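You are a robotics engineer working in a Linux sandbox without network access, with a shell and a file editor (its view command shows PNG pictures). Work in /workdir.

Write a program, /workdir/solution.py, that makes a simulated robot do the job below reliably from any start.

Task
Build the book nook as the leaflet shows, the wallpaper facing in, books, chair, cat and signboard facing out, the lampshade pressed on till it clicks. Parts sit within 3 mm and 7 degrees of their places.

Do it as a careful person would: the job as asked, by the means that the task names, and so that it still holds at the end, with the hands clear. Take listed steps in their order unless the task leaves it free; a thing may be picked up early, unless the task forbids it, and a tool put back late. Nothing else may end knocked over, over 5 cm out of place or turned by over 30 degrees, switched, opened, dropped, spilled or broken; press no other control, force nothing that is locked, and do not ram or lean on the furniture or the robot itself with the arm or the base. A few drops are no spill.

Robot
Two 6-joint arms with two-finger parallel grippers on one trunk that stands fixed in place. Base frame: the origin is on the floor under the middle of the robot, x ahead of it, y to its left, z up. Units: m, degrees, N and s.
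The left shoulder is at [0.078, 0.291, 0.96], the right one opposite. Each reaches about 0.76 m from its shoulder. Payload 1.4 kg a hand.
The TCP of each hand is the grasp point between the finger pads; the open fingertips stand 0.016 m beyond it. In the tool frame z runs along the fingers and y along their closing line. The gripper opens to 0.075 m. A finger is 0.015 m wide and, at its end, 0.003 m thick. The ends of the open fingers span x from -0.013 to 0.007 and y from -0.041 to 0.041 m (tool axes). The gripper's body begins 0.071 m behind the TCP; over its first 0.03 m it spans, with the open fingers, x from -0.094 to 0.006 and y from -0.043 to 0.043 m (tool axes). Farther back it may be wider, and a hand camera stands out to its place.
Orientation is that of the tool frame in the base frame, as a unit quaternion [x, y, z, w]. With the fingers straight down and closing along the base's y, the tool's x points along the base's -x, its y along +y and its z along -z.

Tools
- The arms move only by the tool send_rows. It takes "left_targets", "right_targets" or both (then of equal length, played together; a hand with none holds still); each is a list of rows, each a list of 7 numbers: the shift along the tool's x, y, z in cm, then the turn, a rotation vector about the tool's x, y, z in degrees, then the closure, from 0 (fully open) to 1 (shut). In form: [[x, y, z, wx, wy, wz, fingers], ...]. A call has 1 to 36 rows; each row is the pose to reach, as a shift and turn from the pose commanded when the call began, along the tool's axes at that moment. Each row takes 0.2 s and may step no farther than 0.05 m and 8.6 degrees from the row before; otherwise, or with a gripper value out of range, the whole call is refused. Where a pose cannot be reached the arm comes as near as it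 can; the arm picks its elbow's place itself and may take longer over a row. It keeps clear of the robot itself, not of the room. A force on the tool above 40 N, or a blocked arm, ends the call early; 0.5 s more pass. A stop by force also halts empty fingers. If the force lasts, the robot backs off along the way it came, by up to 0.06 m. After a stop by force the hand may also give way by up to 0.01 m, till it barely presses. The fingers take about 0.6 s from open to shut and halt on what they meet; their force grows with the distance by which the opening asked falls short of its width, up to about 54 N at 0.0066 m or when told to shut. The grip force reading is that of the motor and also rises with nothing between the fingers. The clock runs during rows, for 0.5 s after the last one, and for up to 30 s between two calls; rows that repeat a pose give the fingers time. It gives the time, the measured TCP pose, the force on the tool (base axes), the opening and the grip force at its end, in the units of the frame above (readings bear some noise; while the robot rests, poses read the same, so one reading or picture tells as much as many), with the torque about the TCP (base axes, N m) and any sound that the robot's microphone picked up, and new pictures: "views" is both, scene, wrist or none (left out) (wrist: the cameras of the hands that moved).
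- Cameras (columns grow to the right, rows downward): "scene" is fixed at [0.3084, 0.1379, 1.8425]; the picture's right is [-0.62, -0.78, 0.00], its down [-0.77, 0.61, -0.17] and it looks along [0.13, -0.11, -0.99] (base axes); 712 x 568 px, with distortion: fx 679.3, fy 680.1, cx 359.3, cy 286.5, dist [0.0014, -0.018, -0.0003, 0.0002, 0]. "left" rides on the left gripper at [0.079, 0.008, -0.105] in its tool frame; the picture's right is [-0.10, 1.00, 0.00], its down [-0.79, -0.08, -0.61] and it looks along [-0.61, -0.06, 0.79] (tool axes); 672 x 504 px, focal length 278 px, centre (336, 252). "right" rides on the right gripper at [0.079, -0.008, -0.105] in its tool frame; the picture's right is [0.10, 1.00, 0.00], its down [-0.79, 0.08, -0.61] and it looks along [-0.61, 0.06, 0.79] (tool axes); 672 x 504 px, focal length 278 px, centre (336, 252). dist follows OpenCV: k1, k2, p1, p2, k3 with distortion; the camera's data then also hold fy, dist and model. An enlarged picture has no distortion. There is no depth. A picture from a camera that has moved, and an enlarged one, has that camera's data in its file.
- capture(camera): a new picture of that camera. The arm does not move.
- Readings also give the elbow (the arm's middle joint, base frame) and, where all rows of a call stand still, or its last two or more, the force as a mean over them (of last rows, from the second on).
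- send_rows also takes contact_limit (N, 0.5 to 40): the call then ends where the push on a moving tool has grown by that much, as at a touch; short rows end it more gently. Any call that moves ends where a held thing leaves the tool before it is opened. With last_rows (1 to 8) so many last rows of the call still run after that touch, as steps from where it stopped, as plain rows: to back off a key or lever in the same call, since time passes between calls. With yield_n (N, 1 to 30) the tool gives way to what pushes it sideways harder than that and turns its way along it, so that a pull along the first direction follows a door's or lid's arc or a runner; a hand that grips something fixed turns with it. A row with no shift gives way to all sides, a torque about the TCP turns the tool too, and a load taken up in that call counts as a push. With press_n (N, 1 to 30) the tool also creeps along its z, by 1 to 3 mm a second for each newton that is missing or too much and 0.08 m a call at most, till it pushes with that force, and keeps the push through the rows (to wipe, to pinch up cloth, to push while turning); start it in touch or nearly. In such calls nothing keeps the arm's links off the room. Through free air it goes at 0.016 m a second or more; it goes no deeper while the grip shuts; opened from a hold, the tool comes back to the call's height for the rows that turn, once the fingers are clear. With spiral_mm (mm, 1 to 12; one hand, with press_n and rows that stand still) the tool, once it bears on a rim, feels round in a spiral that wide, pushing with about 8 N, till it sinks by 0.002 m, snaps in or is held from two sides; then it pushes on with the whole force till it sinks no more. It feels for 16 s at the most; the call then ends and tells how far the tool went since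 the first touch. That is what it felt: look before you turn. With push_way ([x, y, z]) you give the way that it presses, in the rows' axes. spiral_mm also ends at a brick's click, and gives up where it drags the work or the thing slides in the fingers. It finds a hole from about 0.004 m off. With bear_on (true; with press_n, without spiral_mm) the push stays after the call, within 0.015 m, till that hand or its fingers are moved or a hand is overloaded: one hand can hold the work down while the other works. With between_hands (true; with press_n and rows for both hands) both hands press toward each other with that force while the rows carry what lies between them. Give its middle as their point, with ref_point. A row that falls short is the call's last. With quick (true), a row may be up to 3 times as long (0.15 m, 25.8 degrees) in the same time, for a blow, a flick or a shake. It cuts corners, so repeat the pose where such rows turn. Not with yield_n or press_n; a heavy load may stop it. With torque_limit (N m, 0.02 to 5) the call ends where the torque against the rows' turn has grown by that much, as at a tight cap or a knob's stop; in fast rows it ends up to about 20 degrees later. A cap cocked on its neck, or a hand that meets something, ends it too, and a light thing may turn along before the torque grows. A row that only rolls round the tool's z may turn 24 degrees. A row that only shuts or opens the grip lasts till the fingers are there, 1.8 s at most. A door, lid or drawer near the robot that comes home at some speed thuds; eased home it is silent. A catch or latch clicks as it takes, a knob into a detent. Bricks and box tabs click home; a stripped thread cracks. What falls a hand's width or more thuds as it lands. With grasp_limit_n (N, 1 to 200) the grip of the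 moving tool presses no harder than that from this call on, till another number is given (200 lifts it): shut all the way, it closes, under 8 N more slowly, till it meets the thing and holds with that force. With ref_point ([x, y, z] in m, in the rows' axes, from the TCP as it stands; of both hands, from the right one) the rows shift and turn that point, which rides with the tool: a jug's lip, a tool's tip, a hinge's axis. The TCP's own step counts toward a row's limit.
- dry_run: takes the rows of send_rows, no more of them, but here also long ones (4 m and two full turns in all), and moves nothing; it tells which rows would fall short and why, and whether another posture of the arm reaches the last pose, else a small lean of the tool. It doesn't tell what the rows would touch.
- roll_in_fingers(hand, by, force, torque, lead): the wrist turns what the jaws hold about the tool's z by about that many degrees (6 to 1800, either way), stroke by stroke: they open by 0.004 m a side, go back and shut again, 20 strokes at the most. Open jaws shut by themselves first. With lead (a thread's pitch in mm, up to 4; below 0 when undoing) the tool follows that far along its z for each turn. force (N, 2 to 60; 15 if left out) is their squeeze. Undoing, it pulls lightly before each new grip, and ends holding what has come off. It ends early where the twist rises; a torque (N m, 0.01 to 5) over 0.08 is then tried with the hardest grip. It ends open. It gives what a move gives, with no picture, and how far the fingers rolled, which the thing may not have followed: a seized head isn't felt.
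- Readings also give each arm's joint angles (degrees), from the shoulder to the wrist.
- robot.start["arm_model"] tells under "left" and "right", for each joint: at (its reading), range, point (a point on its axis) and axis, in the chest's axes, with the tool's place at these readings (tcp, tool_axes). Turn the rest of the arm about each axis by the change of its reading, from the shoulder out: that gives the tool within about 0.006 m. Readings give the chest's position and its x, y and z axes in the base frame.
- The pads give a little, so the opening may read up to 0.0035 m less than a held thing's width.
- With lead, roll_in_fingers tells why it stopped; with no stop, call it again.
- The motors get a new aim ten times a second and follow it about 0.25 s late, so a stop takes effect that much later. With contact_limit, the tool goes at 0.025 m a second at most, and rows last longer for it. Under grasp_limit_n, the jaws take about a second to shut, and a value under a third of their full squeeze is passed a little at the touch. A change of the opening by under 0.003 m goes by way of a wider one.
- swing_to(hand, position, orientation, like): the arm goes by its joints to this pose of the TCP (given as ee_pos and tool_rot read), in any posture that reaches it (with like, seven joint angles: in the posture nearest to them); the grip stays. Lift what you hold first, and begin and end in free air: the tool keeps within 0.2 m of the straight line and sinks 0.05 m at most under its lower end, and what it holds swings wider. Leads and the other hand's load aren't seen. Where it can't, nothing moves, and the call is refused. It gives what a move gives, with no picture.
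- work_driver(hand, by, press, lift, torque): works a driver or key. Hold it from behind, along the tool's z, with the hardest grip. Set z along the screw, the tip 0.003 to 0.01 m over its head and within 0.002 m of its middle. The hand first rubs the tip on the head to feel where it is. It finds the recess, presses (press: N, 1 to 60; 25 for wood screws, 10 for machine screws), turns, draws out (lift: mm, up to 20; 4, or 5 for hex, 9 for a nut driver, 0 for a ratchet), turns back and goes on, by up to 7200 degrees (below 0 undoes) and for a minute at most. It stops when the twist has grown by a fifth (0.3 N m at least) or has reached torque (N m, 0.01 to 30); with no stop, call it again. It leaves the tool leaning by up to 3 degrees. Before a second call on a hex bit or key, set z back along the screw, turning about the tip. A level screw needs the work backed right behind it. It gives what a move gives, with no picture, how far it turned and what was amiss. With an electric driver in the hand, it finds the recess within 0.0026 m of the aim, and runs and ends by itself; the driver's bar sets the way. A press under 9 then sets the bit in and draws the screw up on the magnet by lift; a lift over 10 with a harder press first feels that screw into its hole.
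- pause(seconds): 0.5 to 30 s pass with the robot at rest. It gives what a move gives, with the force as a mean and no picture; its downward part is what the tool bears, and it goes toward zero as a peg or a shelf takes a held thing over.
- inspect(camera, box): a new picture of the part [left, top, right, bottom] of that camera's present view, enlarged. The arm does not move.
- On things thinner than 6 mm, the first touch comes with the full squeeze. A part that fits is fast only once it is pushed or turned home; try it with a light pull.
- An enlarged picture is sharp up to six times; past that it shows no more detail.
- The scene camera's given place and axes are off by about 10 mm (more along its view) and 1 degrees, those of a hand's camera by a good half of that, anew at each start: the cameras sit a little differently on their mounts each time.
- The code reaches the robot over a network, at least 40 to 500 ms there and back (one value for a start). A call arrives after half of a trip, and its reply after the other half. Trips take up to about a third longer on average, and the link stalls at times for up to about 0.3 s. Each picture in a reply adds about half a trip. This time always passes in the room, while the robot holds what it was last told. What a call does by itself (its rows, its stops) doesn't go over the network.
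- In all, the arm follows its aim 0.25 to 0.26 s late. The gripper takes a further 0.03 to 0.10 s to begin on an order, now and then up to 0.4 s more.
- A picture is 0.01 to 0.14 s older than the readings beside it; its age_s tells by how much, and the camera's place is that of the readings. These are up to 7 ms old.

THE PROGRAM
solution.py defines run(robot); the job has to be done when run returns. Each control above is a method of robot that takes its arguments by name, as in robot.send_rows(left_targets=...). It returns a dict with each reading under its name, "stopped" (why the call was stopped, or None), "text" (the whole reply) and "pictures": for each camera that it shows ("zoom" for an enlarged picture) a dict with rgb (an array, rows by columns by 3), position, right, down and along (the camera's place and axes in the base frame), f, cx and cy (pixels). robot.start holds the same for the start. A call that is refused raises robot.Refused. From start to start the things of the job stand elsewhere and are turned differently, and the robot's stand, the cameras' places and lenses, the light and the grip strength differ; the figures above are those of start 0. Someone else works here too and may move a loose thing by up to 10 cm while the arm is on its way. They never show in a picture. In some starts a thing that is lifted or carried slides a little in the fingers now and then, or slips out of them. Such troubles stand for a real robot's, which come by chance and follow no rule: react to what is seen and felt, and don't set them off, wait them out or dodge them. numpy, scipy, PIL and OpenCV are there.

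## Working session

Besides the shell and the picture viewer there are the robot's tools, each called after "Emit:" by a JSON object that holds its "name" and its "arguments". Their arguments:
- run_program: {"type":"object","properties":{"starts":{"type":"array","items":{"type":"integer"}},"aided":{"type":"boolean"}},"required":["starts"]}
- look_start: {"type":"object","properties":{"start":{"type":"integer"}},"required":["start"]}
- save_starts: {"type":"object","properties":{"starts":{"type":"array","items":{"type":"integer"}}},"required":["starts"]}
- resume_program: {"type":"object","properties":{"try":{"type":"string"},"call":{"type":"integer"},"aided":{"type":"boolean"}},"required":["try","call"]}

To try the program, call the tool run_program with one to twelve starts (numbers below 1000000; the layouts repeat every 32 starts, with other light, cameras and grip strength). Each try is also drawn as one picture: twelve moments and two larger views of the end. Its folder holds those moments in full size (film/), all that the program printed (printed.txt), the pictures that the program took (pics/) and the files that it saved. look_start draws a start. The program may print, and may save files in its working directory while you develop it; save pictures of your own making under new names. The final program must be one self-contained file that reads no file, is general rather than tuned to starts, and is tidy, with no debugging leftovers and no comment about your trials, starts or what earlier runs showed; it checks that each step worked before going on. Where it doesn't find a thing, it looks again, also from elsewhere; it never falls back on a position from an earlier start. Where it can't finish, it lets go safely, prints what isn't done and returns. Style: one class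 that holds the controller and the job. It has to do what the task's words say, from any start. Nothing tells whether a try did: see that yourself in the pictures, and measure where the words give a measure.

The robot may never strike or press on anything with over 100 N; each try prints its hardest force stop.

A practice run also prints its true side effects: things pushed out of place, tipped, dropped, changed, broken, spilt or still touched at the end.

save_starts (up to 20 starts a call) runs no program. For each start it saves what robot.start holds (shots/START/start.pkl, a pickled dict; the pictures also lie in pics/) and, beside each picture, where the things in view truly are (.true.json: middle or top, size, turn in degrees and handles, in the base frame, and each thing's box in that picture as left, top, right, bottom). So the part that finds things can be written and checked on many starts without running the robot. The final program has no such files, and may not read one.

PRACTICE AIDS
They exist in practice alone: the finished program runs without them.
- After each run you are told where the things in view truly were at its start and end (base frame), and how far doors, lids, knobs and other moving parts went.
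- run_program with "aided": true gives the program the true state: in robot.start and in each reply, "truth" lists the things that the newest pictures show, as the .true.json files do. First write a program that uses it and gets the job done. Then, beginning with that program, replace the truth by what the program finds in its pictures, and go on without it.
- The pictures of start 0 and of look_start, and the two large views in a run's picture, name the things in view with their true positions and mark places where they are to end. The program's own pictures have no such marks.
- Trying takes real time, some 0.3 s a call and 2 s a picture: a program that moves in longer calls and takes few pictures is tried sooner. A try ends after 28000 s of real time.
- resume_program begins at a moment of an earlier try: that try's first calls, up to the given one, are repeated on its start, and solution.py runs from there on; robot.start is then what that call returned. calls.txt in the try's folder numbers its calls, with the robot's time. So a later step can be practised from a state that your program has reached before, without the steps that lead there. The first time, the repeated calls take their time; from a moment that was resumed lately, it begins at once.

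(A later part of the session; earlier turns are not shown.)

```bash
cd /workdir && wc -l src/*.py && cat src/job.py | sed -n 1,430p
```

```text
   208 src/arm.py
   133 src/belief.py
   174 src/eyes.py
    93 src/geom.py
  1174 src/job.py
   274 src/kit.py
   248 src/room.py
   298 src/vision.py
  2602 total


# ---------------------------------------------------------------- the job

SEARCH_ORDER = ["floor", "wall rack", "leaflet", "small rack", "back beam", "front beam", "armchair", "blue shelf",
                "green shelf", "red shelf", "table disc", "lampshade", "teapot", "footstool", "pot plant", "lamp stand",
                "table leg"]
MISTAKEN_TURNS = {"floor": 2, "wall rack": 4, "small rack": 2, "armchair": 4, "teapot": 12}
NEARBY = from_vectors(np.array(list(itertools.product((-4, -2, 0, 2, 4), (-4, -2, 0, 2, 4), (0,)))) * MM)
SLACK, PLAY = 5 * MM, np.array([0.5 * MM, 0.5 * MM, 0.2 * MM, 2.5 * RAD, 0.2 * RAD, 0.5 * RAD])
MOST_STEPS, MOST_TROUBLES, MOST_SLIDES, MOST_RIGHTINGS = 120, 8, 12, 5
FRONTED = ("leaflet", "wall rack", "small rack")
SIDED = ("red shelf", "green shelf", "blue shelf", "armchair", "teapot")


class Trouble(Exception):
    """A step did not go as planned; perhaps a thing has to be searched for anew."""

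    def __init__(self, text, lost=None):
        super().__init__(text)
        self.lost = lost


class BookNook:
    def __init__(self, robot):
        self.robot, self.belief, self.random = robot, Belief(), np.random.default_rng(0)
        self.arms = [Arm(robot.start, side, self.belief) for side in ("left", "right")]
        self.scene = SceneCamera(robot.start, self.belief)
        self.things = {kind.name: Thing(kind, self.belief) for kind in kit()}
        self.floor, self.parts = self.things["floor"], list(self.things.values())[4:]
        self.rack, self.shade, self.mat, self.unsure = self.things["wall rack"], self.things["lampshade"], None, set()
        self.clicked, self.setbacks = False, (Trouble, robot.Refused, ValueError)
        self.site, self.home, self.berth, self.ready, self.leaving = None, None, None, False, False
        self.lost, self.ghosts, self.troubles, self.slides, self.rightings = set(), [], 0, 0, 0

    # ------------------------------------------------------------ driving the arms

    def send(self, arm, aims, closure=None):
        """Plays rows to these poses, which are given as the motors read them."""
        arm.closure = arm.closure if closure is None else closure
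        for first in range(0, len(aims), 36):
            rows = [[*(to_vector(inv(arm.aim) @ aim) * ROW).tolist(), arm.closure] for aim in aims[first:first + 36]]
            reply = self.robot.send_rows(**{arm.side + "_targets": rows})
            arm.note(reply)
            arm.aim, heard = aims[first + len(rows) - 1], reply["text"].partition("heard")[2]
            self.clicked |= arm.load is self.shade and ("snap" in heard or "click" in heard)
            halted = reply["stopped"] or "out of reach" in reply["text"] and "out of reach"
            if halted:
                arm.aim, arm.adrift = arm.forward(arm.angles + arm.lag), True
            if arm.load and arm.gap < max(arm.held_gap - 3 * MM, 1.5 * MM):
                raise Trouble(f"the {arm.load.name} left the hand", arm.load)
            if halted:
                raise Trouble(f"the {arm.side} arm stopped: {halted}")

    def swing(self, arm, aim):
        arm.note(self.robot.swing_to(hand=arm.side, position=aim[:3, 3].tolist(),
                                     orientation=Rotation.from_matrix(aim[:3, :3]).as_quat().tolist()))
        arm.aim, arm.adrift = aim, False

    def play(self, arm, angles, closure=None):
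        """Sends rows to these aims of the joints, with more rows where a step is too long."""
        rows, last = [], arm.aim
        for aim in map(arm.forward, np.clip(angles, arm.limits[0] + 0.5 * RAD, arm.limits[1] - 0.5 * RAD)):
            way = to_vector(inv(last) @ aim)
            count = math.ceil(max(np.linalg.norm(way[:3]) / 0.045, np.linalg.norm(way[3:]) / (8.3 * RAD), 1e-6))
            rows += [blend(last, aim, (k + 1) / count) for k in range(count)]
            last = aim
        self.send(arm, rows, closure)

    def go(self, arm, target, step=0.012):
        """A straight move through free air to a true pose."""
        start, here = arm.angles, arm.pose
        way = to_vector(inv(here) @ target)
        shares = eased(2 + math.ceil(max(np.linalg.norm(way[:3]) / step, np.linalg.norm(way[3:]) / (4 * RAD))))
        angles = arm.motor_angles(np.array([blend(here, target, share) for share in np.r_[0, shares]]))
        self.play(arm, angles + arm.lead(angles[-1], start))
        arm.learn_lag(start)

    def follow(self, arm, states, closure=None):
        """Goes through free air along these states, one in each row."""
        angles = np.r_[[arm.angles], arm.motor_angles(poses_of(states))]
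        before = angles[np.maximum(np.arange(len(angles)) - 2, 0)]
        self.play(arm, (angles + arm.lead(angles, before))[1:], closure)
        arm.learn_lag(before[-1])

    def press(self, arm, stations, point, step, yielding=-UP, onward=False):
        """Goes through true poses, each with the force that a point, given in the tool's frame, is to exert.

        A force that is just a number bears down. The joints' friction is allowed for as if the point were yielding
        in this direction. Onward, the push of the last call goes on unbroken.
        """
        poses, forces = ([one] for one in (arm.pressing if onward else (arm.pose, np.zeros(3))))
        for target, force in stations:
            here, felt, force = poses[-1], forces[-1], force if np.ndim(force) else -force * UP
            turned = np.linalg.norm(to_vector(inv(here) @ target)[3:])
            count = math.ceil(max(math.dist(apply(here, point), apply(target, point)) / step, 0.06 * turned / step,
                                  np.abs((force - felt) / (0.5, 0.5, 3)).max(), 1))
            poses += [blend(here, target, (k + 1) / count) for k in range(count)]
            forces += [felt + (force - felt) * (k + 1) / count for k in range(count)]
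        angles, farther = (arm.motor_angles(shift(*yielding * far) @ np.array(poses)) for far in (0, 1.5 * MM))
        rows = np.arange(len(angles))
        ways = angles[np.maximum(rows, 2).clip(0, rows[-1])] - angles[np.maximum(rows - 2, 0)]
        ways += (farther - angles) * np.any(forces, axis=1)[:, None]
        arm.pressing = poses[-1], forces[-1]
        self.play(arm, (angles + arm.lead(ways, 0) + [arm.bend(q, force, point) for q, force in zip(angles, forces)])[onward:])
        self.belief.fade(arm.side + " slop", np.full(6, 0.7), np.full(6, 0.06 * RAD))

    def relax(self, arm):
        """Takes back all push but a little downward, so that the hand stays where it is when it lets go."""
        aim, slack = arm.solve(arm.aim)[0], arm.angles + arm.lag + arm.bend(arm.angles, -0.8 * UP, TIP)
        self.play(arm, [(aim + slack) / 2, slack])

    def set_gap(self, arm, gap):
        self.send(arm, [arm.aim], float(np.clip(1 - gap / OPEN, 0, 1)))

    # ------------------------------------------------------------ seeing

    def bodies(self, without=()):
        return [thing.body for thing in self.things.values() if thing.known and thing not in without] + [ROBOT_STAND]

    def with_load(self, thing):
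        return [thing] + [part for part in self.parts if part.parent is thing]

    def wobbly(self, board):
        """The walls on a board that can lean in their slots: all but those that a beam ties together."""
        tied = [name for part in self.parts if part.seated for name in part.kind.on]
        return [part for part in self.with_load(board)[1:] if part.name.endswith("wall") and part.name not in tied]

    def free_arms(self):
        return [arm for arm in self.arms if not arm.load]

    def obstacles(self, arm):
        """All that a hand must keep clear of on its way. An arm that holds something fences off its whole side."""
        return self.bodies([arm.load]) + self.ghosts + [other.fence for other in self.arms if other is not arm and other.load]

    def hands(self):
        return [body for arm in self.arms for body in arm.bodies]

    def picture(self, eye, points=None, rim=12):
        """A new view, enlarged to these points."""
        eye.lens.pose, low, high = eye.camera, np.zeros(2), eye.lens.size
        if points is not None:
            pixels = eye.lens.project(points)
            low, high = np.maximum(pixels.min(0) - rim, 0), np.minimum(pixels.max(0) + rim, eye.lens.size)
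        half = np.clip(((high - low) / eye.lens.size).max(), 1 / 5, 1) * eye.lens.size / 2
        middle = np.clip((low + high) / 2, half, eye.lens.size - half)
        reply = self.robot.inspect(camera=eye.side, box=[int(v) for v in np.r_[middle - half, middle + half]])
        picture = reply["pictures"]["zoom"]
        if eye.balance is None:
            eye.balance = mat_balance(picture["rgb"])
        return View(picture, eye.camera, eye.balance)

    def expected(self, eye, thing):
        """Derivative and covariance of a thing's pose as this camera sees it."""
        _, slope = self.belief.linear(lambda: inv(eye.camera) @ thing.pose, eye.eye_keys + thing.keys)
        return slope, self.belief.variance(slope) + np.diag(spread(0.1, 0.1, 0.05, 0.05) ** 2)

    def outline(self, eye, *things):
        """Points that a picture must take in to show these things wherever they may be."""
        points = []
        for thing in things:
            slack = 2.5 * np.sqrt(np.diag(self.expected(eye, thing)[1])[:3].max()) + 2 * MM
            middle = (thing.shape.low + thing.shape.high) / 2
            points.append(apply(thing.pose, thing.shape.corners + slack * np.sign(thing.shape.corners - middle)))
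        return np.concatenate(points)

    def fit(self, eye, view, thing, more=np.zeros(6), apart=()):
        """Lays a thing and its load onto a view, within what is known of its place and this much more."""
        view.pose, group = eye.camera, [one for one in self.with_load(thing) if one not in apart]
        prior = self.expected(eye, thing)[1] + as_root(more) @ as_root(more).T
        bodies = [one.body for one in group]
        fit = Fit(view, bodies, prior, in_line(view.eye, bodies, self.bodies(group) + self.hands()) + [BACKDROP])
        return fit.search(int(np.clip(3 * blur_of(view, bodies, prior), 6, 90)))

    def colour(self, view, thing, motion):
        """How well the colours in a view agree with a thing after this motion; at most 0.6."""
        group = self.with_load(thing)
        colours = Colours(view, in_line(view.eye, [thing.body], self.bodies(group) + self.hands()))
        return min(colours.scores([Body(one.shape, motion @ one.pose) for one in group], count=250)[0][0], 0.6)

    def accept(self, eye, view, thing, fit):
        """Learns from a fit. A hand's camera always sees the held part alike, so its size there counts for little."""
        error = (0.4 if thing.parent is eye else 0.12) * MM
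        self.belief.learn(self.expected(eye, thing)[0], *with_model_error(fit, view.eye, thing.body, error))

    def match(self, eye, view, thing, wider, enough, apart=()):
        """Finds a thing in a view and learns from it. If it is not where expected, the wider spreads are tried."""
        best, used = self.fit(eye, view, thing, apart=apart), np.zeros(6)
        for more in wider:
            if best.support < 0.8:
                fit = self.fit(eye, view, thing, more, apart)
                if fit.support > best.support + 0.08:
                    best, used = fit, more
        plain = best.support >= enough - 0.15 * (thing is self.floor and best.count > 300)
        if best.count < 25 or not plain and best.support + self.colour(view, thing, best.motion) < max(enough, 0.6) + 0.2:
            return False
        thing.loosen(used)
        self.accept(eye, view, thing, best)
        return True

    def see(self, eye, view, thing, *wider, enough=0.6):
        """Finds a thing with all that stands on it; walls that may lean in their slots are found on their own."""
        walls = self.wobbly(thing)
        found = thing is self.floor and walls and self.match(eye, view, thing, wider, enough, walls)
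        for wall in walls:
            self.match(eye, view, wall, [PLAY], 0.75)
        return found or self.match(eye, view, thing, wider, enough)

    def bearing(self, eye, thing, at):
        """What the colours in a view tell of a thing's pose: its direction and, roughly, its turn."""
        sight, size = unit(apply(inv(at), eye.camera[:3, 3])), np.ptp(thing.shape.corners, axis=0).max()
        information = np.zeros((6, 6))
        information[:3, :3] = (np.eye(3) - np.outer(sight, sight)) / (2 * MM + 0.02 * size) ** 2
        information[5, 5] = 1 / (2 * RAD + 5 * MM / size) ** 2
        return information

    def assume(self, eye, thing, at):
        """Takes a thing to stand on the table where this camera seems to show it."""
        thing.put(None, at, spread(100, 0.3, 0.05, 30 if thing.kind.symmetry else 0.05))
        self.belief.learn(self.expected(eye, thing)[0], self.bearing(eye, thing, at), np.zeros(6))

    def recognise(self, eye, view, thing, at, trust=0.0):
        """How well a view shows a thing near this pose, in the best of the turns that look alike, and its pose there.

        Trust favours the given turn. In doubt, the leaflet and the racks face the robot, for whom they were set out.
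        """
        count, found = MISTAKEN_TURNS.get(thing.name, 1), []
        for k in range(count):
            self.assume(eye, thing, at @ turn(2, 2 * math.pi * k / count))
            fit = self.fit(eye, view, thing)
            there = fit.motion @ thing.pose
            place = view.on_level(view.project(there[:3, 3]), at[2, 3])
            merit = (fit.count > 25) * (fit.support + self.colour(view, thing, fit.motion))
            merit += trust * (k == 0) - 0.2 * (thing.name in FRONTED and there[0, 1] < 0.5)
            found.append((merit, upright(*place, yaw_of(there))))
        thing.local = None
        return max(found, key=lambda entry: entry[0])

    def find(self, thing, eye, view):
        """Searches a whole view for a loose thing by its colours, and makes sure of it in enlarged views."""
        thing.local, view.pose = None, eye.camera
        group = [Body(one.shape, np.eye(4) if one is thing else one.relative) for one in self.with_load(thing)]
        colours, tried = Colours(view, self.bodies() + self.hands()), []
        for score, at in colours.search(group, thing.kind.symmetry, self.mat):
            if score > 0.2 and not any(merit > 1.15 for merit, *_ in tried):
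                self.assume(eye, thing, at)
                zoom = self.picture(eye, self.outline(eye, *self.with_load(thing)))
                tried.append((*self.recognise(eye, zoom, thing, at), zoom))
        merit, at, zoom = max(tried, key=lambda entry: entry[0], default=(0, None, None))
        if merit > 0.85:
            self.assume(eye, thing, at)
            self.see(eye, zoom, thing, enough=0.3)
            self.unsure |= {thing.name} & set(SIDED)
        return thing.known

    def survey(self):
        """Finds with the fixed camera all that it shows."""
        view = self.picture(self.scene)
        self.mat = outline_of_mat(view)
        for thing in self.things.values():
            thing.local = None
        for name, (rack, x, y) in RACKED.items():
            self.things[name].put(self.things[rack], shift(x * MM, y * MM), spread(0.4, 0.2, 0.5, 0.3))
        for name in SEARCH_ORDER:
            self.find(self.things[name], self.scene, view)

    def see_fingers(self, arm):
        """Finds where the hand's camera truly sits from the open fingers in its picture."""
        body = arm.bodies[0]
        view = self.picture(arm, apply(body.pose, grid((-10, 10), (-55, 55), (-35, 28), pitch=200)))
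        slope = self.belief.linear(lambda: inv(arm.camera) @ arm.pose, arm.eye_keys)[1]
        fit = Fit(view, [body], self.belief.variance(slope) + np.diag(spread(0.3, 0.3, 0.1, 0.1) ** 2)).search(60)
        if fit.support > 0.6:
            weaken = np.linalg.inv(np.eye(6) + fit.evidence @ np.diag(spread(0.5, 0.5, 1.5, 1.5) ** 2))
            self.belief.learn(slope, weaken @ fit.evidence, weaken @ (fit.evidence + fit.prior) @ fit.vector)
        return fit.support > 0.6

    def viewpoints(self, arm, middle, ground):
        """Poses near a point that the empty hand can take at ease, well above this height."""
        states = np.r_[middle[:2], ground, math.atan2(*(middle - arm.base)[1::-1]), 0] + self.random.uniform(
            (-0.3, -0.28, 0.04, -1.9, -0.3), (0.15, 0.28, 0.2, 1.9, 0.8), (6000, 5))
        poses = poses_of(states)
        _, joints, stretch = arm.solve(poses)
        poses = poses[(joints > 8 * RAD) & (stretch > 15 * MM) & (states[:, 0] > 0.25)][:900]
        return poses[Room(self.obstacles(arm), ground).clearance(poses, self.hand_cloud(arm, OPEN)) > 0.025]

    def shown(self, arm, poses, points, room):
        """For each pose of the hand and each point, whether the hand's camera would show it."""
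        cameras = poses @ arm.mount
        x, y, z = np.einsum("nji,nkj->ink", cameras[:, :3, :3], points - cameras[:, None, :3, 3])
        shown = (np.abs(x) < 0.8 * z) & (y < -0.12 * z) & (y > -0.7 * z)
        i, k = np.nonzero(shown)
        shown[i, k] = room.in_sight(cameras[i, :3, 3], points[k])
        return shown

    def calibrate(self, arm):
        """Learns an arm's errors from views of the floor plate out of very different postures."""
        middle = self.floor.pose[:3, 3]
        poses = self.viewpoints(arm, middle, TABLE_Z + 0.14)
        poses = poses[self.shown(arm, poses, middle[None], Room(self.bodies([self.floor])))[:, 0]]
        distance = np.linalg.norm((poses @ arm.mount)[:, :3, 3] - middle, axis=1)
        poses = poses[distance < np.percentile(distance, 70)]
        q, chosen, fingers, views = arm.solve(poses)[0], [], False, 0
        for _ in range(5):
            apart = np.linalg.norm((q[:, None] - q[chosen]) * (3, 2, 1.5, 1.5, 1.5, 0.7), axis=2).min(1, initial=9)
            chosen.append(int(np.argmax(apart)))
        for k in sorted(chosen, key=lambda k: q[k, 5]):
            self.travel(arm, poses[k], OPEN)
            view = self.picture(arm, self.outline(arm, self.floor) if views else None)
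            fingers = fingers or self.see_fingers(arm)
            self.glimpse(arm, view, self.floor)
            views += self.see(arm, view, self.floor)
        return fingers and views >= 3

    def glimpse(self, eye, view, thing):
        """Learns from the colours alone where a view shows a thing, if that is only roughly known."""
        view.pose = eye.camera
        slope, covariance = self.expected(eye, thing)
        if blur_of(view, [thing.body], covariance) > 12:
            colours = Colours(view, self.hands())
            score, at = colours.align([Body(thing.shape, np.eye(4))], thing.pose, 2 * covariance, 1600, 9)
            information = self.bearing(eye, thing, at) + np.diag(spread(10, 10, 3, 3) ** -2.0)
            if score > 0.3:
                self.belief.learn(slope, information, information @ to_vector(inv(thing.pose) @ at))

    def face(self, part):
        """Takes a free hand to where its camera sees a part well from before or behind, and tells which."""
        low, high = part.shape.low, part.shape.high
        middle, room = apply(part.pose, (0, 0, high[2] / 2)), Room(self.bodies([part]))
        faces, options = apply(part.pose, [(0, low[1], high[2] / 2), (0, high[1], high[2] / 2)]), []
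        for arm in self.free_arms():
            poses = self.viewpoints(arm, middle, TABLE_Z + 0.03)
            sight = (poses @ arm.mount)[:, :3, 3] - middle
            facing = unit(sight) @ part.pose[:3, 1]
            shown = self.shown(arm, poses, faces, room)[np.arange(len(poses)), np.int32(facing > 0)]
            merit = shown * np.minimum(np.abs(facing), 0.6) / np.maximum(np.linalg.norm(sight, axis=1), 0.17)
            options += [(merit[k], arm, poses[k]) for k in np.argsort(-merit)[:3] if merit[k]]
        for _, arm, target in sorted(options, key=lambda option: -option[0]):
            if self.way(arm, state_of(target, arm), OPEN) is not None:
                self.travel(arm, target, OPEN)
                return arm
        return None

    def examine(self, part):
        """Tells from close by which way a part faces."""
        arm = self.face(part)
        if not arm:
            raise Trouble(f"the {part.name} cannot be seen from close by", part)
        view = self.picture(arm, self.outline(arm, part), 25)
        merit, at = self.recognise(arm, view, part, part.pose, 0.06)
        self.assume(arm, part, at)
        if merit < 0.75:
            raise Trouble(f"the {part.name} is not where it was", part)
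        self.see(arm, view, part, enough=0.3)
        if part.name.endswith("shelf") and not books_in_front(view, part.pose):
            self.assume(arm, part, part.pose @ turn(2, math.pi))
            self.see(arm, view, part, enough=0.3)
        self.unsure.discard(part.name)

    def review(self):
        """Makes sure with the fixed camera that the loose things stand where they are believed to, or finds them anew."""
        self.park(*self.arms)
        view = self.picture(self.scene)
        loose = [thing for thing in self.things.values() if not thing.parent and not thing.seated]
        for thing in [thing for thing in loose if thing.known]:
            group = self.with_load(thing)
            score, seen = Colours(view, self.bodies(group) + self.hands()).scores([one.body for one in group], NEARBY)
            if thing in self.lost or seen.mean() > 0.5 and score.max() < 0.22:
                self.ghosts += [one.body for one in group]
                thing.local = None
        self.lost = set()
        missing = [thing for thing in map(self.things.get, SEARCH_ORDER) if thing.local is None]
        self.explore([thing for thing in missing if not self.find(thing, self.scene, view)], view)
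        self.ghosts = [body for body in self.ghosts if not self.things[body.name].known]

    def explore(self, missing, view):
        """Searches with the hands' cameras, first where the fixed camera does not see."""
        if not missing:
            return
        spots = np.stack(np.meshgrid(np.arange(0.25, 0.8, 0.04), np.arange(-0.6, 0.75, 0.04), TABLE_Z + 0.01), -1).reshape(-1, 3)
        room = Room(self.bodies())
        spots = spots[(inside(self.mat, spots) > -0.03) & room.in_sight(spots + UP, spots)]
        seen = view.inside(view.project(spots), 10) & (cast(view.eye, unit(spots - view.eye), self.bodies() + self.hands())[0] == np.inf)
        wanted = np.where(seen, 0.05, 1.0)
        options = [(arm, self.viewpoints(arm, arm.base + (0.45, 0, 0), TABLE_Z + 0.12)[:150]) for arm in self.free_arms()]
        shown = [self.shown(arm, poses, spots, room) & (np.linalg.norm(spots - poses[:, None, :3, 3], axis=2) < 0.38)
                 for arm, poses in options]
        for _ in range(8):
            side = int(np.argmax([(some @ wanted).max() for some in shown]))
            (arm, poses), k = options[side], np.argmax(shown[side] @ wanted)
            wanted[shown[side][k]] *= 0.02
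            self.travel(arm, poses[k], OPEN)
            view = self.picture(arm)
            missing = [thing for thing in missing if not self.find(thing, arm, view)]
            if not missing:
                return

    def get_to_know(self):
        """Finds all things, and the errors of the arms and cameras."""
        for arm in self.arms:
            self.swing(arm, tool_pose(arm.base + (0.22, arm.base[1] / 3, 0.06), arm.base[1], 0.1))
            self.follow(arm, paced(np.array([state_of(arm.pose, arm), arm.rest]), Room([]), finger_cloud(OPEN)), closure=0.0)
        for _ in range(3):
            self.survey()
            if self.floor.known:
                before = inv(self.scene.camera) @ self.floor.pose
                learnt = all([self.calibrate(arm) for arm in self.arms])
                self.park(*self.arms)
                view = self.picture(self.scene, self.outline(self.scene, self.floor))
                fit = self.fit(self.scene, view, self.floor, spread(3, 0, 0, 1))
                after = fit.motion @ self.floor.pose
                moved = view.project(apply(after, self.floor.shape.corners)) - view.project(
                    apply(self.scene.camera @ before, self.floor.shape.corners))
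                if learnt and fit.support > 0.6 and np.abs(moved).max() < 5:
                    self.mat = outline_of_mat(self.picture(self.scene))
                    return self.review()
            for eye in self.arms + [self.scene]:
                eye.forget()
        raise Trouble("the floor plate cannot be seen well enough")

    # ------------------------------------------------------------ planning

    def seat(self, part):
        """Where a part belongs: its place on the floor plate, shifted with the parts that carry it."""
        under = [self.things[name] for name in part.kind.on]
        shifts = [apply(one.relative @ inv(one.kind.seat), (*one.kind.seat[:2, 3], part.kind.seat[2, 3])) - one.kind.seat[:3, 3]
                  for one in under if one.seated]
        return self.floor.pose @ shift(*np.mean(shifts or [np.zeros(3)], 0)[:2]) @ part.kind.seat

    def nook(self, part, site):
```

```bash
cd /workdir && sed -n 430,800p src/job.py
```

```text
    def nook(self, part, site):
        """The nook as it will stand at this site when a part's turn comes."""
        return [Body(self.floor.shape, site)] + [Body(one.shape, site @ (one.relative if one.seated else one.kind.seat))
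                                                 for one in self.parts[:self.parts.index(part)]]

    def outlook(self, part, site):
        """All that will stand about when a part's turn comes."""
        return self.nook(part, site) + self.bodies([self.floor] + self.parts[:self.parts.index(part) + 1])

    def hold_costs(self, part, at, others, taking=True, reach=True):
        """For each arm and each hold, how hard it is to take the part at this pose or to put it there."""
        kind, tools = part.kind, at @ part.kind.holds
        costs = np.where(kind.square | taking, kind.costs / 2 + (kind.skews + part.mishaps) * taking, np.inf)
        if reach:
            costs += [reach_costs(arm, at, kind.holds, LIFT if taking else kind.way_in) for arm in self.arms]
        some = np.isfinite(costs).any(0)
        gaps = np.minimum(kind.spans[some] + 2 * (SLACK if taking else SLACK - MM), OPEN)
        costs[:, some] += room_costs(self.arms[0], tools[some], gaps, others, Body(part.shape, at))[0]
        return costs

    def take_cost(self, part):
        return self.hold_costs(part, part.pose, self.bodies([part])).min()

    def transfer(self, part, at, others, skewed=False):
        """The cost, the arm and the hold of the best way to take a part to this pose."""
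        kind = part.kind
        costs = self.hold_costs(part, part.pose, others) + np.where(kind.square | skewed, 0, np.inf)
        costs += kind.by_family(self.hold_costs(part, at, others, False))[:, kind.families]
        side, k = np.unravel_index(np.argmin(costs), costs.shape)
        return costs[side, k], self.arms[side], k

    def reach_table(self, kind, places, some, path=LIFT):
        """For each arm, each of these places of a part and some of its holds, the cost of reaching it."""
        costs = np.full((2, len(places), len(kind.holds)), np.inf, np.float32)
        for first in range(0, len(places), 100):
            batch = slice(first, first + 100)
            costs[:, batch, some] = [reach_costs(arm, places[batch, None], kind.holds[some], path) for arm in self.arms]
        return costs

    def slide_costs(self, handle, goals, others):
        """For each arm, goal and hold, how hard it is to slide a thing there. A skewed hold squares it as the fingers shut."""
        kind = handle.kind
        there = kind.by_family(self.reach_table(kind, goals, kind.square))[..., kind.families]
        return self.hold_costs(handle, handle.pose, others)[:, None] + there

    def lane(self, board, goal):
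        """The floor plate or a rack at some places on its way to this pose."""
        return [Body(board.shape, blend(board.pose, goal, share)) for share in np.linspace(0, 1, 6)]

    def in_lane(self, site):
        """The things that are in the way if the floor plate is slid to this site."""
        outlines = [footprint(body) for body in self.lane(self.floor, site)]
        return [thing for thing in self.things.values() if thing is not self.floor and not thing.parent
                for outline in [footprint(thing.body)] if math.dist(outline.mean(0), site[:2, 3]) < 0.45
                and any(distance_between(outline, one) < margin * MM for one, margin in zip(outlines[1:], (5, 7, 7, 7, 14)))]

    def berths(self, homeward, others):
        """The wall rack's pose and those to which it can be slid among these bodies, or back to its place; and the costs."""
        rack, handle, steps = self.rack, self.things["clock wall"], range(-36, 37, 12)
        if homeward:
            berths = around(self.home, steps, steps, range(-24, 25, 8))
            berths = berths[np.linalg.norm(berths[:, :2, 3] - self.home[:2, 3], axis=1) < 39 * MM]
        else:
            berths = around(rack.pose, range(-120, 61, 20), range(-90, 240, 30), range(-105, 106, 15))
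        room = Room([body for body in others if body.name not in [one.name for one in self.with_load(rack)]])
        least = min(4 * MM, room.clearance(rack.pose[None], rack.kind.cloud)[0])
        on_mat = inside(self.mat, corners_at(berths, rack.shape)).min(1) > -10 * MM
        ways = np.array([to_vector(inv(rack.pose) @ berth) for berth in berths[on_mat]]).reshape(-1, 6)
        ways = ways[drag_costs(ways) < np.inf]
        for share in np.linspace(1, 0, 8, endpoint=False):
            ways = ways[room.clearance(rack.pose @ from_vectors(share * ways), rack.kind.cloud) >= least]
        ways = np.r_[np.zeros((1, 6)), ways]
        berths = rack.pose @ from_vectors(ways)
        whole, partly = (self.slide_costs(handle, rack.pose @ from_vectors(share * ways) @ handle.relative,
                                          [body for body in others if body.name != handle.name]).min((0, 2)) for share in (1, 0.6))
        costs = DETOUR + np.minimum(whole, partly + DETOUR) + drag_costs(ways) + np.linalg.norm(ways * (10, 10, 0, 0, 0, 1.5), axis=1)
        costs[0] = 5 * DETOUR if homeward and is_off(rack.pose, self.home, 44, 26) else 0
        return berths[costs < np.inf], costs[costs < np.inf]

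    def wall_costs(self, wall, berths, puts):
        """For each site and each berth of the rack, how hard it is to reach a wall with a hold that will do for its seat."""
        kind = wall.kind
        takes = kind.by_family(self.reach_table(kind, berths @ wall.relative, slice(None)) + kind.costs / 2 + kind.skews)
        return np.minimum([(takes + put[:, None]).min((0, 2)) for put in puts.swapaxes(0, 1)], 10 * DETOUR)

    def handles(self):
        """What the floor plate can be slid by: the pegs that are still free, or the railing."""
        load = self.with_load(self.floor)
        return [one for one in (self.floor, self.things["railing"]) if one in load and (not load[1:] or self.take_cost(one) < np.inf)]

    def haul(self, board, handles, goal):
        """The cost, the arm and the hold of the best way to slide a board to this pose, and the handle."""
        options = []
        for handle in handles:
            kind, there = handle.kind, goal @ inv(board.pose) @ handle.pose
            room = kind.by_family(self.hold_costs(handle, there, self.bodies(self.with_load(board)), False, False))
            costs = self.slide_costs(handle, there[None], self.bodies([handle]))[:, 0]
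            costs += np.minimum(room[:, kind.families] - kind.costs / 2, 5 * DETOUR).clip(0)
            side, k = np.unravel_index(np.argmin(costs), costs.shape)
            options.append((costs[side, k], self.arms[side], k, handle))
        return min(options, key=lambda option: option[0])

    def seat_costs(self, part, sites, urgent):
        """For each arm, site and family of holds, how hard it is to mount a part. For a plate the nook may yet be moved."""
        kind, here = part.kind, self.floor.pose
        reach = 2 * self.reach_table(kind, sites @ kind.seat, kind.coarse, kind.way_in)
        reach = np.minimum(reach, 3 * DETOUR if part.name in RACKED and not urgent else np.inf)
        return kind.by_family(reach + self.hold_costs(part, here @ kind.seat, self.nook(part, here), False, False)[:, None])

    def choose_site(self):
        """Where to build on, so that each part can be taken to its seat with reach to spare and few things have to be moved."""
        here, todo, handles = self.floor.pose, [part for part in self.parts if not part.seated], self.handles()
        sites = around(upright(0, 0, here[2, 3], yaw_of(here)), range(370, 520, 20), range(-80, 190, 25),
                       (0, -12, 12, -28, 28, -45, 45, -65, 65, -90, 90, -120, 120))
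        sites = np.r_[[here], sites[inside(self.mat, corners_at(sites, self.floor.shape)).min(1) > -3 * MM]]
        slides = np.min([self.slide_costs(handle, sites @ inv(here) @ handle.pose, self.bodies([handle])).min((0, 2))
                         for handle in handles], 0, initial=2 * DETOUR)
        totals = 5 + slides + [np.linalg.norm(to_vector(inv(here) @ site) * (10, 10, 0, 0, 0, 2)) for site in sites]
        totals[0], puts = 0, {part: np.maximum(*[self.seat_costs(part, shift(x * MM) @ sites, part is todo[0]) for x in (0, 10)])
                              for part in todo}
        small, walls = (self.with_load(self.things[rack])[1:] for rack in ("small rack", "wall rack"))
        movable, batches = self.with_load(self.floor) + self.with_load(self.rack), [some for some in (walls[:-1], walls[-1:]) if some]

        takings = {part: self.hold_costs(part, part.pose, self.bodies([part] + movable)) for part in todo if part not in walls}

        def estimate(part):
            takes = np.minimum(part.kind.by_family(takings[part]), np.inf if part.parent else DETOUR)
            return np.minimum((takes[:, None] + puts[part]).min((0, 2)), 10 * DETOUR)

        def among_all(parts, k):
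            """How much more these parts cost among all things. A loose part can be moved first, if it can be taken now."""
            gone, more = self.in_lane(sites[k]) + [self.floor], 0
            for part in parts:
                others = self.nook(part, sites[k]) + self.bodies(gone + self.parts[:self.parts.index(part) + 1])
                takes = self.hold_costs(part, part.pose, others) if part.parent or part is todo[0] else takings[part]
                if not part.parent:
                    takes = np.minimum(takes, DETOUR + (part is todo[0] and self.take_cost(part)))
                costs = takes + self.hold_costs(part, sites[k] @ part.kind.seat, others, False)
                more += max(min(costs.min(), 10 * DETOUR) - rough[part][k], 0)
            return more

        rough = {part: estimate(part) for part in takings}
        loose = [part for part in takings if not part.parent and (part.name in SIDED or part is todo[0])]
        for batch in batches:
            berths, costs = self.berths(walls[-1] in batch, self.bodies([self.floor] + self.parts[:self.parts.index(walls[0])]))
            rough[batch[0]] = (costs + sum(self.wall_costs(wall, berths, puts[wall]) for wall in batch)).min(1)
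        return sites[cheapest(
            totals + sum(rough.values()),
            lambda k: sum(0.7 * DETOUR if thing in self.parts else np.inf for thing in self.in_lane(sites[k]) if k),
            functools.partial(among_all, small), functools.partial(among_all, loose),
            lambda k: max(self.haul(self.floor, handles, sites[k])[0] - slides[k] - DETOUR, 0) if k and self.with_load(self.floor)[1:] else 0,
            lambda k: sum(max(self.choose_berth(wall, sites[k], 2, wall is todo[0])[0] - rough[wall][k], 0) for wall, *_ in batches))]

    def choose_berth(self, first, site, tries=8, urgent=False):
        """The cost and the pose to slide the wall rack to, so that this part can be had, and the walls that come next."""
        *walls, clock = self.with_load(self.rack)[1:]
        walls, inverse = [clock] if first is clock else walls, inv(self.rack.pose)
        berths, costs = self.berths(first is clock, self.outlook(first, site) + [first.body] if first in walls else self.bodies())
        puts = {wall: self.seat_costs(wall, site[None], urgent and wall is first) for wall in walls}

        def exact(part, k):
            motions = {one.name: berths[k] @ inverse for one in self.with_load(self.rack)}
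            *others, body = [Body(body.shape, motions.get(body.name, np.eye(4)) @ body.pose)
                             for body in (self.outlook(part, site) if part in walls else self.bodies([part])) + [part.body]]
            takes = self.hold_costs(part, body.pose, others) + np.where(part.kind.square | bool(k or part is not clock), 0, np.inf)
            return min((part.kind.by_family(takes)[:, None] + puts.get(part, 0)).min(), 10 * DETOUR if part is first else 5 * DETOUR)

        rough = costs + (first in walls) * sum(self.wall_costs(wall, berths, puts[wall])[0] for wall in walls)
        order, tried = list(np.argsort(rough)), []
        while order and len(tried) < tries:
            k = order[0]
            tried.append((costs[k] + sum(exact(part, k) for part in (walls if first in walls else [first])), berths[k]))
            order = [i for i in order[1:] if rough[i] < min(cost for cost, _ in tried)
                     and (not i * k or is_off(berths[i], berths[k], *((45, 25) if first in walls else (15, 10))))]
        return min(tried, key=lambda entry: entry[0])

    def spots(self, part):
        """Free places on the table for a part, with a cost for those that are far, tight or before a far part."""
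        kind, yaws = part.kind, np.arange(0, 360 / part.kind.symmetry, 30) if part.kind.symmetry else [0]
        spots = np.array([upright(x, y, TABLE_Z - kind.shape.low[2], yaw * RAD) for x in np.arange(0.28, 0.64, 0.03)
                          for y in np.arange(-0.5, 0.72, 0.03) for yaw in yaws])
        spots = spots[inside(self.mat, corners_at(spots, kind.shape)).min(1) > 12 * MM]
        kept_free = [body for board, goal in ((self.floor, self.site), (self.rack, self.home), (self.rack, self.berth))
                     if board.known for body in self.lane(board, goal)]
        free = Room(self.bodies([part]) + kept_free).clearance(spots, kind.cloud * (1, 1, 0))
        spots, free = spots[free > 17 * MM], free[free > 17 * MM]
        costs = 2 * np.linalg.norm(spots[:, :3, 3] - part.pose[:3, 3], axis=1) + 40 * (MARGINS[-1] - free)
        costs += 20 * np.maximum(0.22 - np.linalg.norm(spots[:, :2, 3] - self.site[:2, 3], axis=1), 0) * (part.name in SIDED)
        for one, arm in itertools.product(self.parts, self.arms):
            if one is not part and not one.parent and one.known and 0.56 < math.dist(one.pose[:2, 3], arm.base[:2]) < 0.72:
                out = unit(one.pose[:2, 3] - arm.base[:2])
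                along, across = ((one.pose[:2, 3] - spots[:, :2, 3]) @ np.c_[out, out[::-1] * (1, -1)]).T
                costs += 3 * ((along > 0) & (along < 0.19) & (np.abs(across) < 0.06 + kind.shape.high[0]))
        return spots, costs

    def choose_spot(self, part):
        """The cost and the pose of a spot to which a part can be taken now, and from there to its seat later."""
        kind, (spots, extra) = part.kind, self.spots(part)
        now, later = self.bodies([part]), self.outlook(part, self.site)
        takes = kind.by_family(self.hold_costs(part, part.pose, now))
        puts = kind.by_family(self.hold_costs(part, self.site @ kind.seat, later, False))

        def total(first, second):
            return (takes[:, None] + first).min((0, 2)) + (puts[:, None] + second).min((0, 2))

        table = kind.by_family(self.reach_table(kind, spots, kind.coarse) + kind.costs / 2)
        rough, best = total(table, table) + extra, (np.inf, None)
        for _ in range(60 * bool(len(spots))):
            k = np.argmin(rough)
            if rough[k] + 1 >= best[0]:
                break
            first, second = (kind.by_family(self.hold_costs(part, spots[k], others, False))[:, None] for others in (now, later))
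            cost = total(first, second)[0] + extra[k]
            alike = (np.linalg.norm(spots[:, :2, 3] - spots[k, :2, 3], axis=1) < 0.05) & (spots[:, :2, 0] @ spots[k, :2, 0] > 0.8)
            rough += alike * min(cost - rough[k], 4) / 2
            best, rough[k] = min(best, (cost, spots[k]), key=lambda entry: entry[0]), np.inf
        return best

    def easiest(self, arm, places, extra=0.0):
        """The number of the place at which the held part, as it lies in the hand, is easiest to put."""
        tools = places @ inv(arm.load.relative)
        costs = reach_costs(arm, places, inv(arm.load.relative)) + extra
        some = np.argsort(costs)[:60]
        gaps = np.full(len(some), round(arm.gap + 2 * SLACK - MM, 3))
        return some[np.argmin(costs[some] + np.minimum(room_costs(arm, tools[some], gaps, self.bodies([arm.load]))[0], 20))]

    # ------------------------------------------------------------ moving

    def hand_cloud(self, arm, gap):
        cloud = [finger_cloud(round(gap, 3)), palm_cloud(round(gap, 3))]
        if arm.load:
            cloud.append(apply(arm.load.relative, arm.load.kind.cloud))
        return np.concatenate(cloud)

    def push(self, arm, thing, stations, point=(0, 0, 0), step=0.003, **manner):
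        """Takes a held thing through poses, each with a force at a point of the thing."""
        stations = [(at @ inv(thing.relative), force) for at, force in stations]
        self.press(arm, stations, apply(thing.relative, point), step, **manner)

    def travel(self, arm, target, gap=None):
        """Takes the hand and its load to a pose in free air; the other arm makes room, unless it holds something."""
        self.park(*[other for other in self.free_arms() if other is not arm])
        self.move(arm, state_of(target, arm), gap)

    def way(self, arm, goal, gap):
        cloud = self.hand_cloud(arm, max(gap or 0, arm.gap))
        return find_way(arm, Room(self.obstacles(arm), TABLE_Z), cloud, state_of(arm.pose, arm), goal)

    def move(self, arm, goal, gap=None):
        if arm.adrift:
            self.swing(arm, arm.forward(arm.angles + arm.lag))
        way = self.way(arm, goal, gap)
        if way is None:
            raise Trouble(f"there is no free way for the {arm.side} hand")
        self.follow(arm, way, None if gap is None else 1 - gap / OPEN)

    def park(self, *arms):
        for arm in arms:
            if not arm.parked:
                self.move(arm, arm.rest)

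    # ------------------------------------------------------------ handling

    def glance(self, arm, thing, *wider):
        """Finds a thing anew from close by, and first the rack or floor plate on which it stands."""
        view = self.picture(arm, self.outline(arm, thing), 90 if thing.parent else 40)
        if thing.parent:
            self.see(arm, view, thing.parent, *wider)
        return self.see(arm, view, thing, *([PLAY] if thing.parent else wider))

    def sight(self, arm, thing):
        if not self.glance(arm, thing, spread(5, 0, 0, 4 * bool((thing.parent or thing).kind.symmetry))):
            raise Trouble(f"the {thing.name} is not where it was", thing.parent or thing)

    def see_held(self, arm, view, part):
        """Finds a part in the fingers, where it may have slid. Of a wall, which shows edge-on, only the give can be told."""
        turning = bool(part.kind.symmetry)
        if part.name.endswith("wall"):
            part.loosen(part.in_grip(0.05, 0.15, 0.05, 0.25, 0.08, 0.25))
            return self.see(arm, view, part, part.in_grip(0.1, 0.6, 0.1, 1.2, 0.1, 1.2))
        part.loosen(spread(0.1, 0.1, 0.2, 0.1 * turning))
        sliding = part.in_grip(0.8, 0.4, 0.8, 2, 6, 2)
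        return self.see(arm, view, part, np.c_[sliding, spread(0, 2.5, 0, 0), spread(0, 0, 0, 3 * turning)])

    def look(self, arm, part):
        """Finds the part in the hand, the board under it and what it is to stand on, all in one view."""
        view = self.picture(arm, self.outline(arm, part), 90)
        board = self.things[RACKED[part.name][0]] if self.leaving else self.floor
        if not self.see(arm, view, board, spread(4, 0, 0, 2), spread(20, 0, 0, 6)):
            raise Trouble(f"the {board.name} is not where it was", board)
        for name in part.kind.on:
            if not name.endswith("wall"):
                self.see(arm, view, self.things[name], PLAY)
        return self.see_held(arm, view, part)

    def watch(self, part):
        """Has the other hand find out from before or behind how a part lies in the fingers."""
        other = self.face(part)
        if other:
            view = self.picture(other, self.outline(other, part, self.floor), 25)
            self.see(other, view, self.floor, spread(4, 0, 0, 2))
            part.loosen(part.in_grip(1.5, 0.2, 1.5, 0.3, 2, 0.3))
            self.see(other, view, part, part.in_grip(6, 0.5, 6, 1, 12, 1), enough=0.5)
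            self.park(other)

    def rise(self, tool, thing):
        """How far the hand must go up from a pose in which it holds a thing for the fingers to clear it."""
        return max(apply(thing.pose, thing.shape.corners)[:, 2].max() - apply(tool, FINGER_END)[:, 2].min(), 0) + 13 * MM

    def take(self, arm, thing, k):
        """Grips a thing with one of its holds."""
        kind, grip, hold, side = thing.kind, thing.kind.grips[k], thing.kind.holds[k], self.arms.index(arm)
        planned, narrow = thing.pose @ hold, min(kind.spans[k] + 2 * SLACK, OPEN)
        free = room_costs(arm, planned[None], np.array([narrow]), self.bodies([thing]))[1][0]
        thing.mishaps[side, k] += 1
        self.travel(arm, shift(z=self.rise(planned, thing)) @ planned, min(narrow + np.clip(free - 4 * MM, 0, 8 * MM), OPEN))
        self.sight(arm, thing)
        if math.dist(planned[:3, 3], (thing.pose @ hold)[:3, 3]) > 8 * MM:
            raise Trouble(f"the {thing.name} has moved")
        self.go(arm, thing.pose @ hold)
        self.glance(arm, thing)
        if math.dist(arm.pose[:3, 3], (thing.pose @ hold)[:3, 3]) > 2 * MM:
            self.go(arm, thing.pose @ hold)
        if thing is self.floor:
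            self.press(arm, [(thing.pose @ hold, 2)], TIP, 0.003)
        self.set_gap(arm, 0)
        if not max(grip.width - 5 * MM, 1.5 * MM) < arm.gap < max(grip.width, kind.spans[k]) + 4 * MM:
            self.set_gap(arm, narrow)
            self.go(arm, shift(z=self.rise(arm.pose, thing)) @ arm.pose)
            raise Trouble(f"the fingers missed the {thing.name}")
        arm.load, arm.held_gap, thing.seated = thing, min(arm.gap, grip.width), False
        thing.hand_over(arm)
        self.square_up(arm, thing, grip)

    def square_up(self, arm, thing, grip):
        """Allows for the fingers having centred and turned a thing. A skewed hand may have turned it only partly."""
        axis = np.cross(thing.relative[:3, :3] @ turn(2, grip.heading * RAD)[:3, 1], (0, 1, 0))
        point, before = apply(thing.relative, grip.point), thing.local
        thing.loosen(thing.in_grip(0.4 + abs(grip.skew) / 12, 0.8, 0.4, 0.9, 0.5 if thing.name in RACKED else 1.1,
                                   0.9 + abs(grip.skew) / 17))
        options = [shift(point[0], 0, point[2]) @ from_vector(np.r_[0, 0, 0, share * math.asin(np.linalg.norm(axis)) * unit(axis)])
                   @ shift(*-point) @ before for share in np.linspace(1, 0, 1 + abs(grip.skew) // 6)]
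        view, supports = self.picture(arm, self.outline(arm, thing), 60) if grip.skew else None, []
        for thing.local in options:
            supports.append(view and self.fit(arm, view, thing).support)
        thing.local = options[np.argmax(supports)]

    def lift(self, arm, part):
        self.go(arm, shift(z=24 * MM) @ arm.pose)
        self.see_held(arm, self.picture(arm, self.outline(arm, part), 20), part)

    def let_go(self, arm, parent):
        """Opens the hand without a jolt and takes it up and clear."""
        thing, arm.load = arm.load, None
        thing.hand_over(parent)
        self.set_gap(arm, arm.gap + 2 * SLACK)
        self.go(arm, shift(z=self.rise(arm.pose, thing)) @ arm.pose)

    def set_down(self, arm, spots, costs):
        """Stands the held part on the table, at the best of these spots."""
        part = arm.load
        spots = (spots[:, None] @ part.kind.turns).reshape(-1, 4, 4)
        spot = spots[self.easiest(arm, spots, np.repeat(costs, len(part.kind.turns)))]
        self.travel(arm, shift(z=20 * MM) @ spot @ inv(part.relative))
        self.see_held(arm, self.picture(arm, self.outline(arm, part), 20), part)
        self.push(arm, part, [(spot, 0), (spot, 1.5)], step=0.005)
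        self.relax(arm)
        self.let_go(arm, None)
        part.settle()
        self.sight(arm, part)
```

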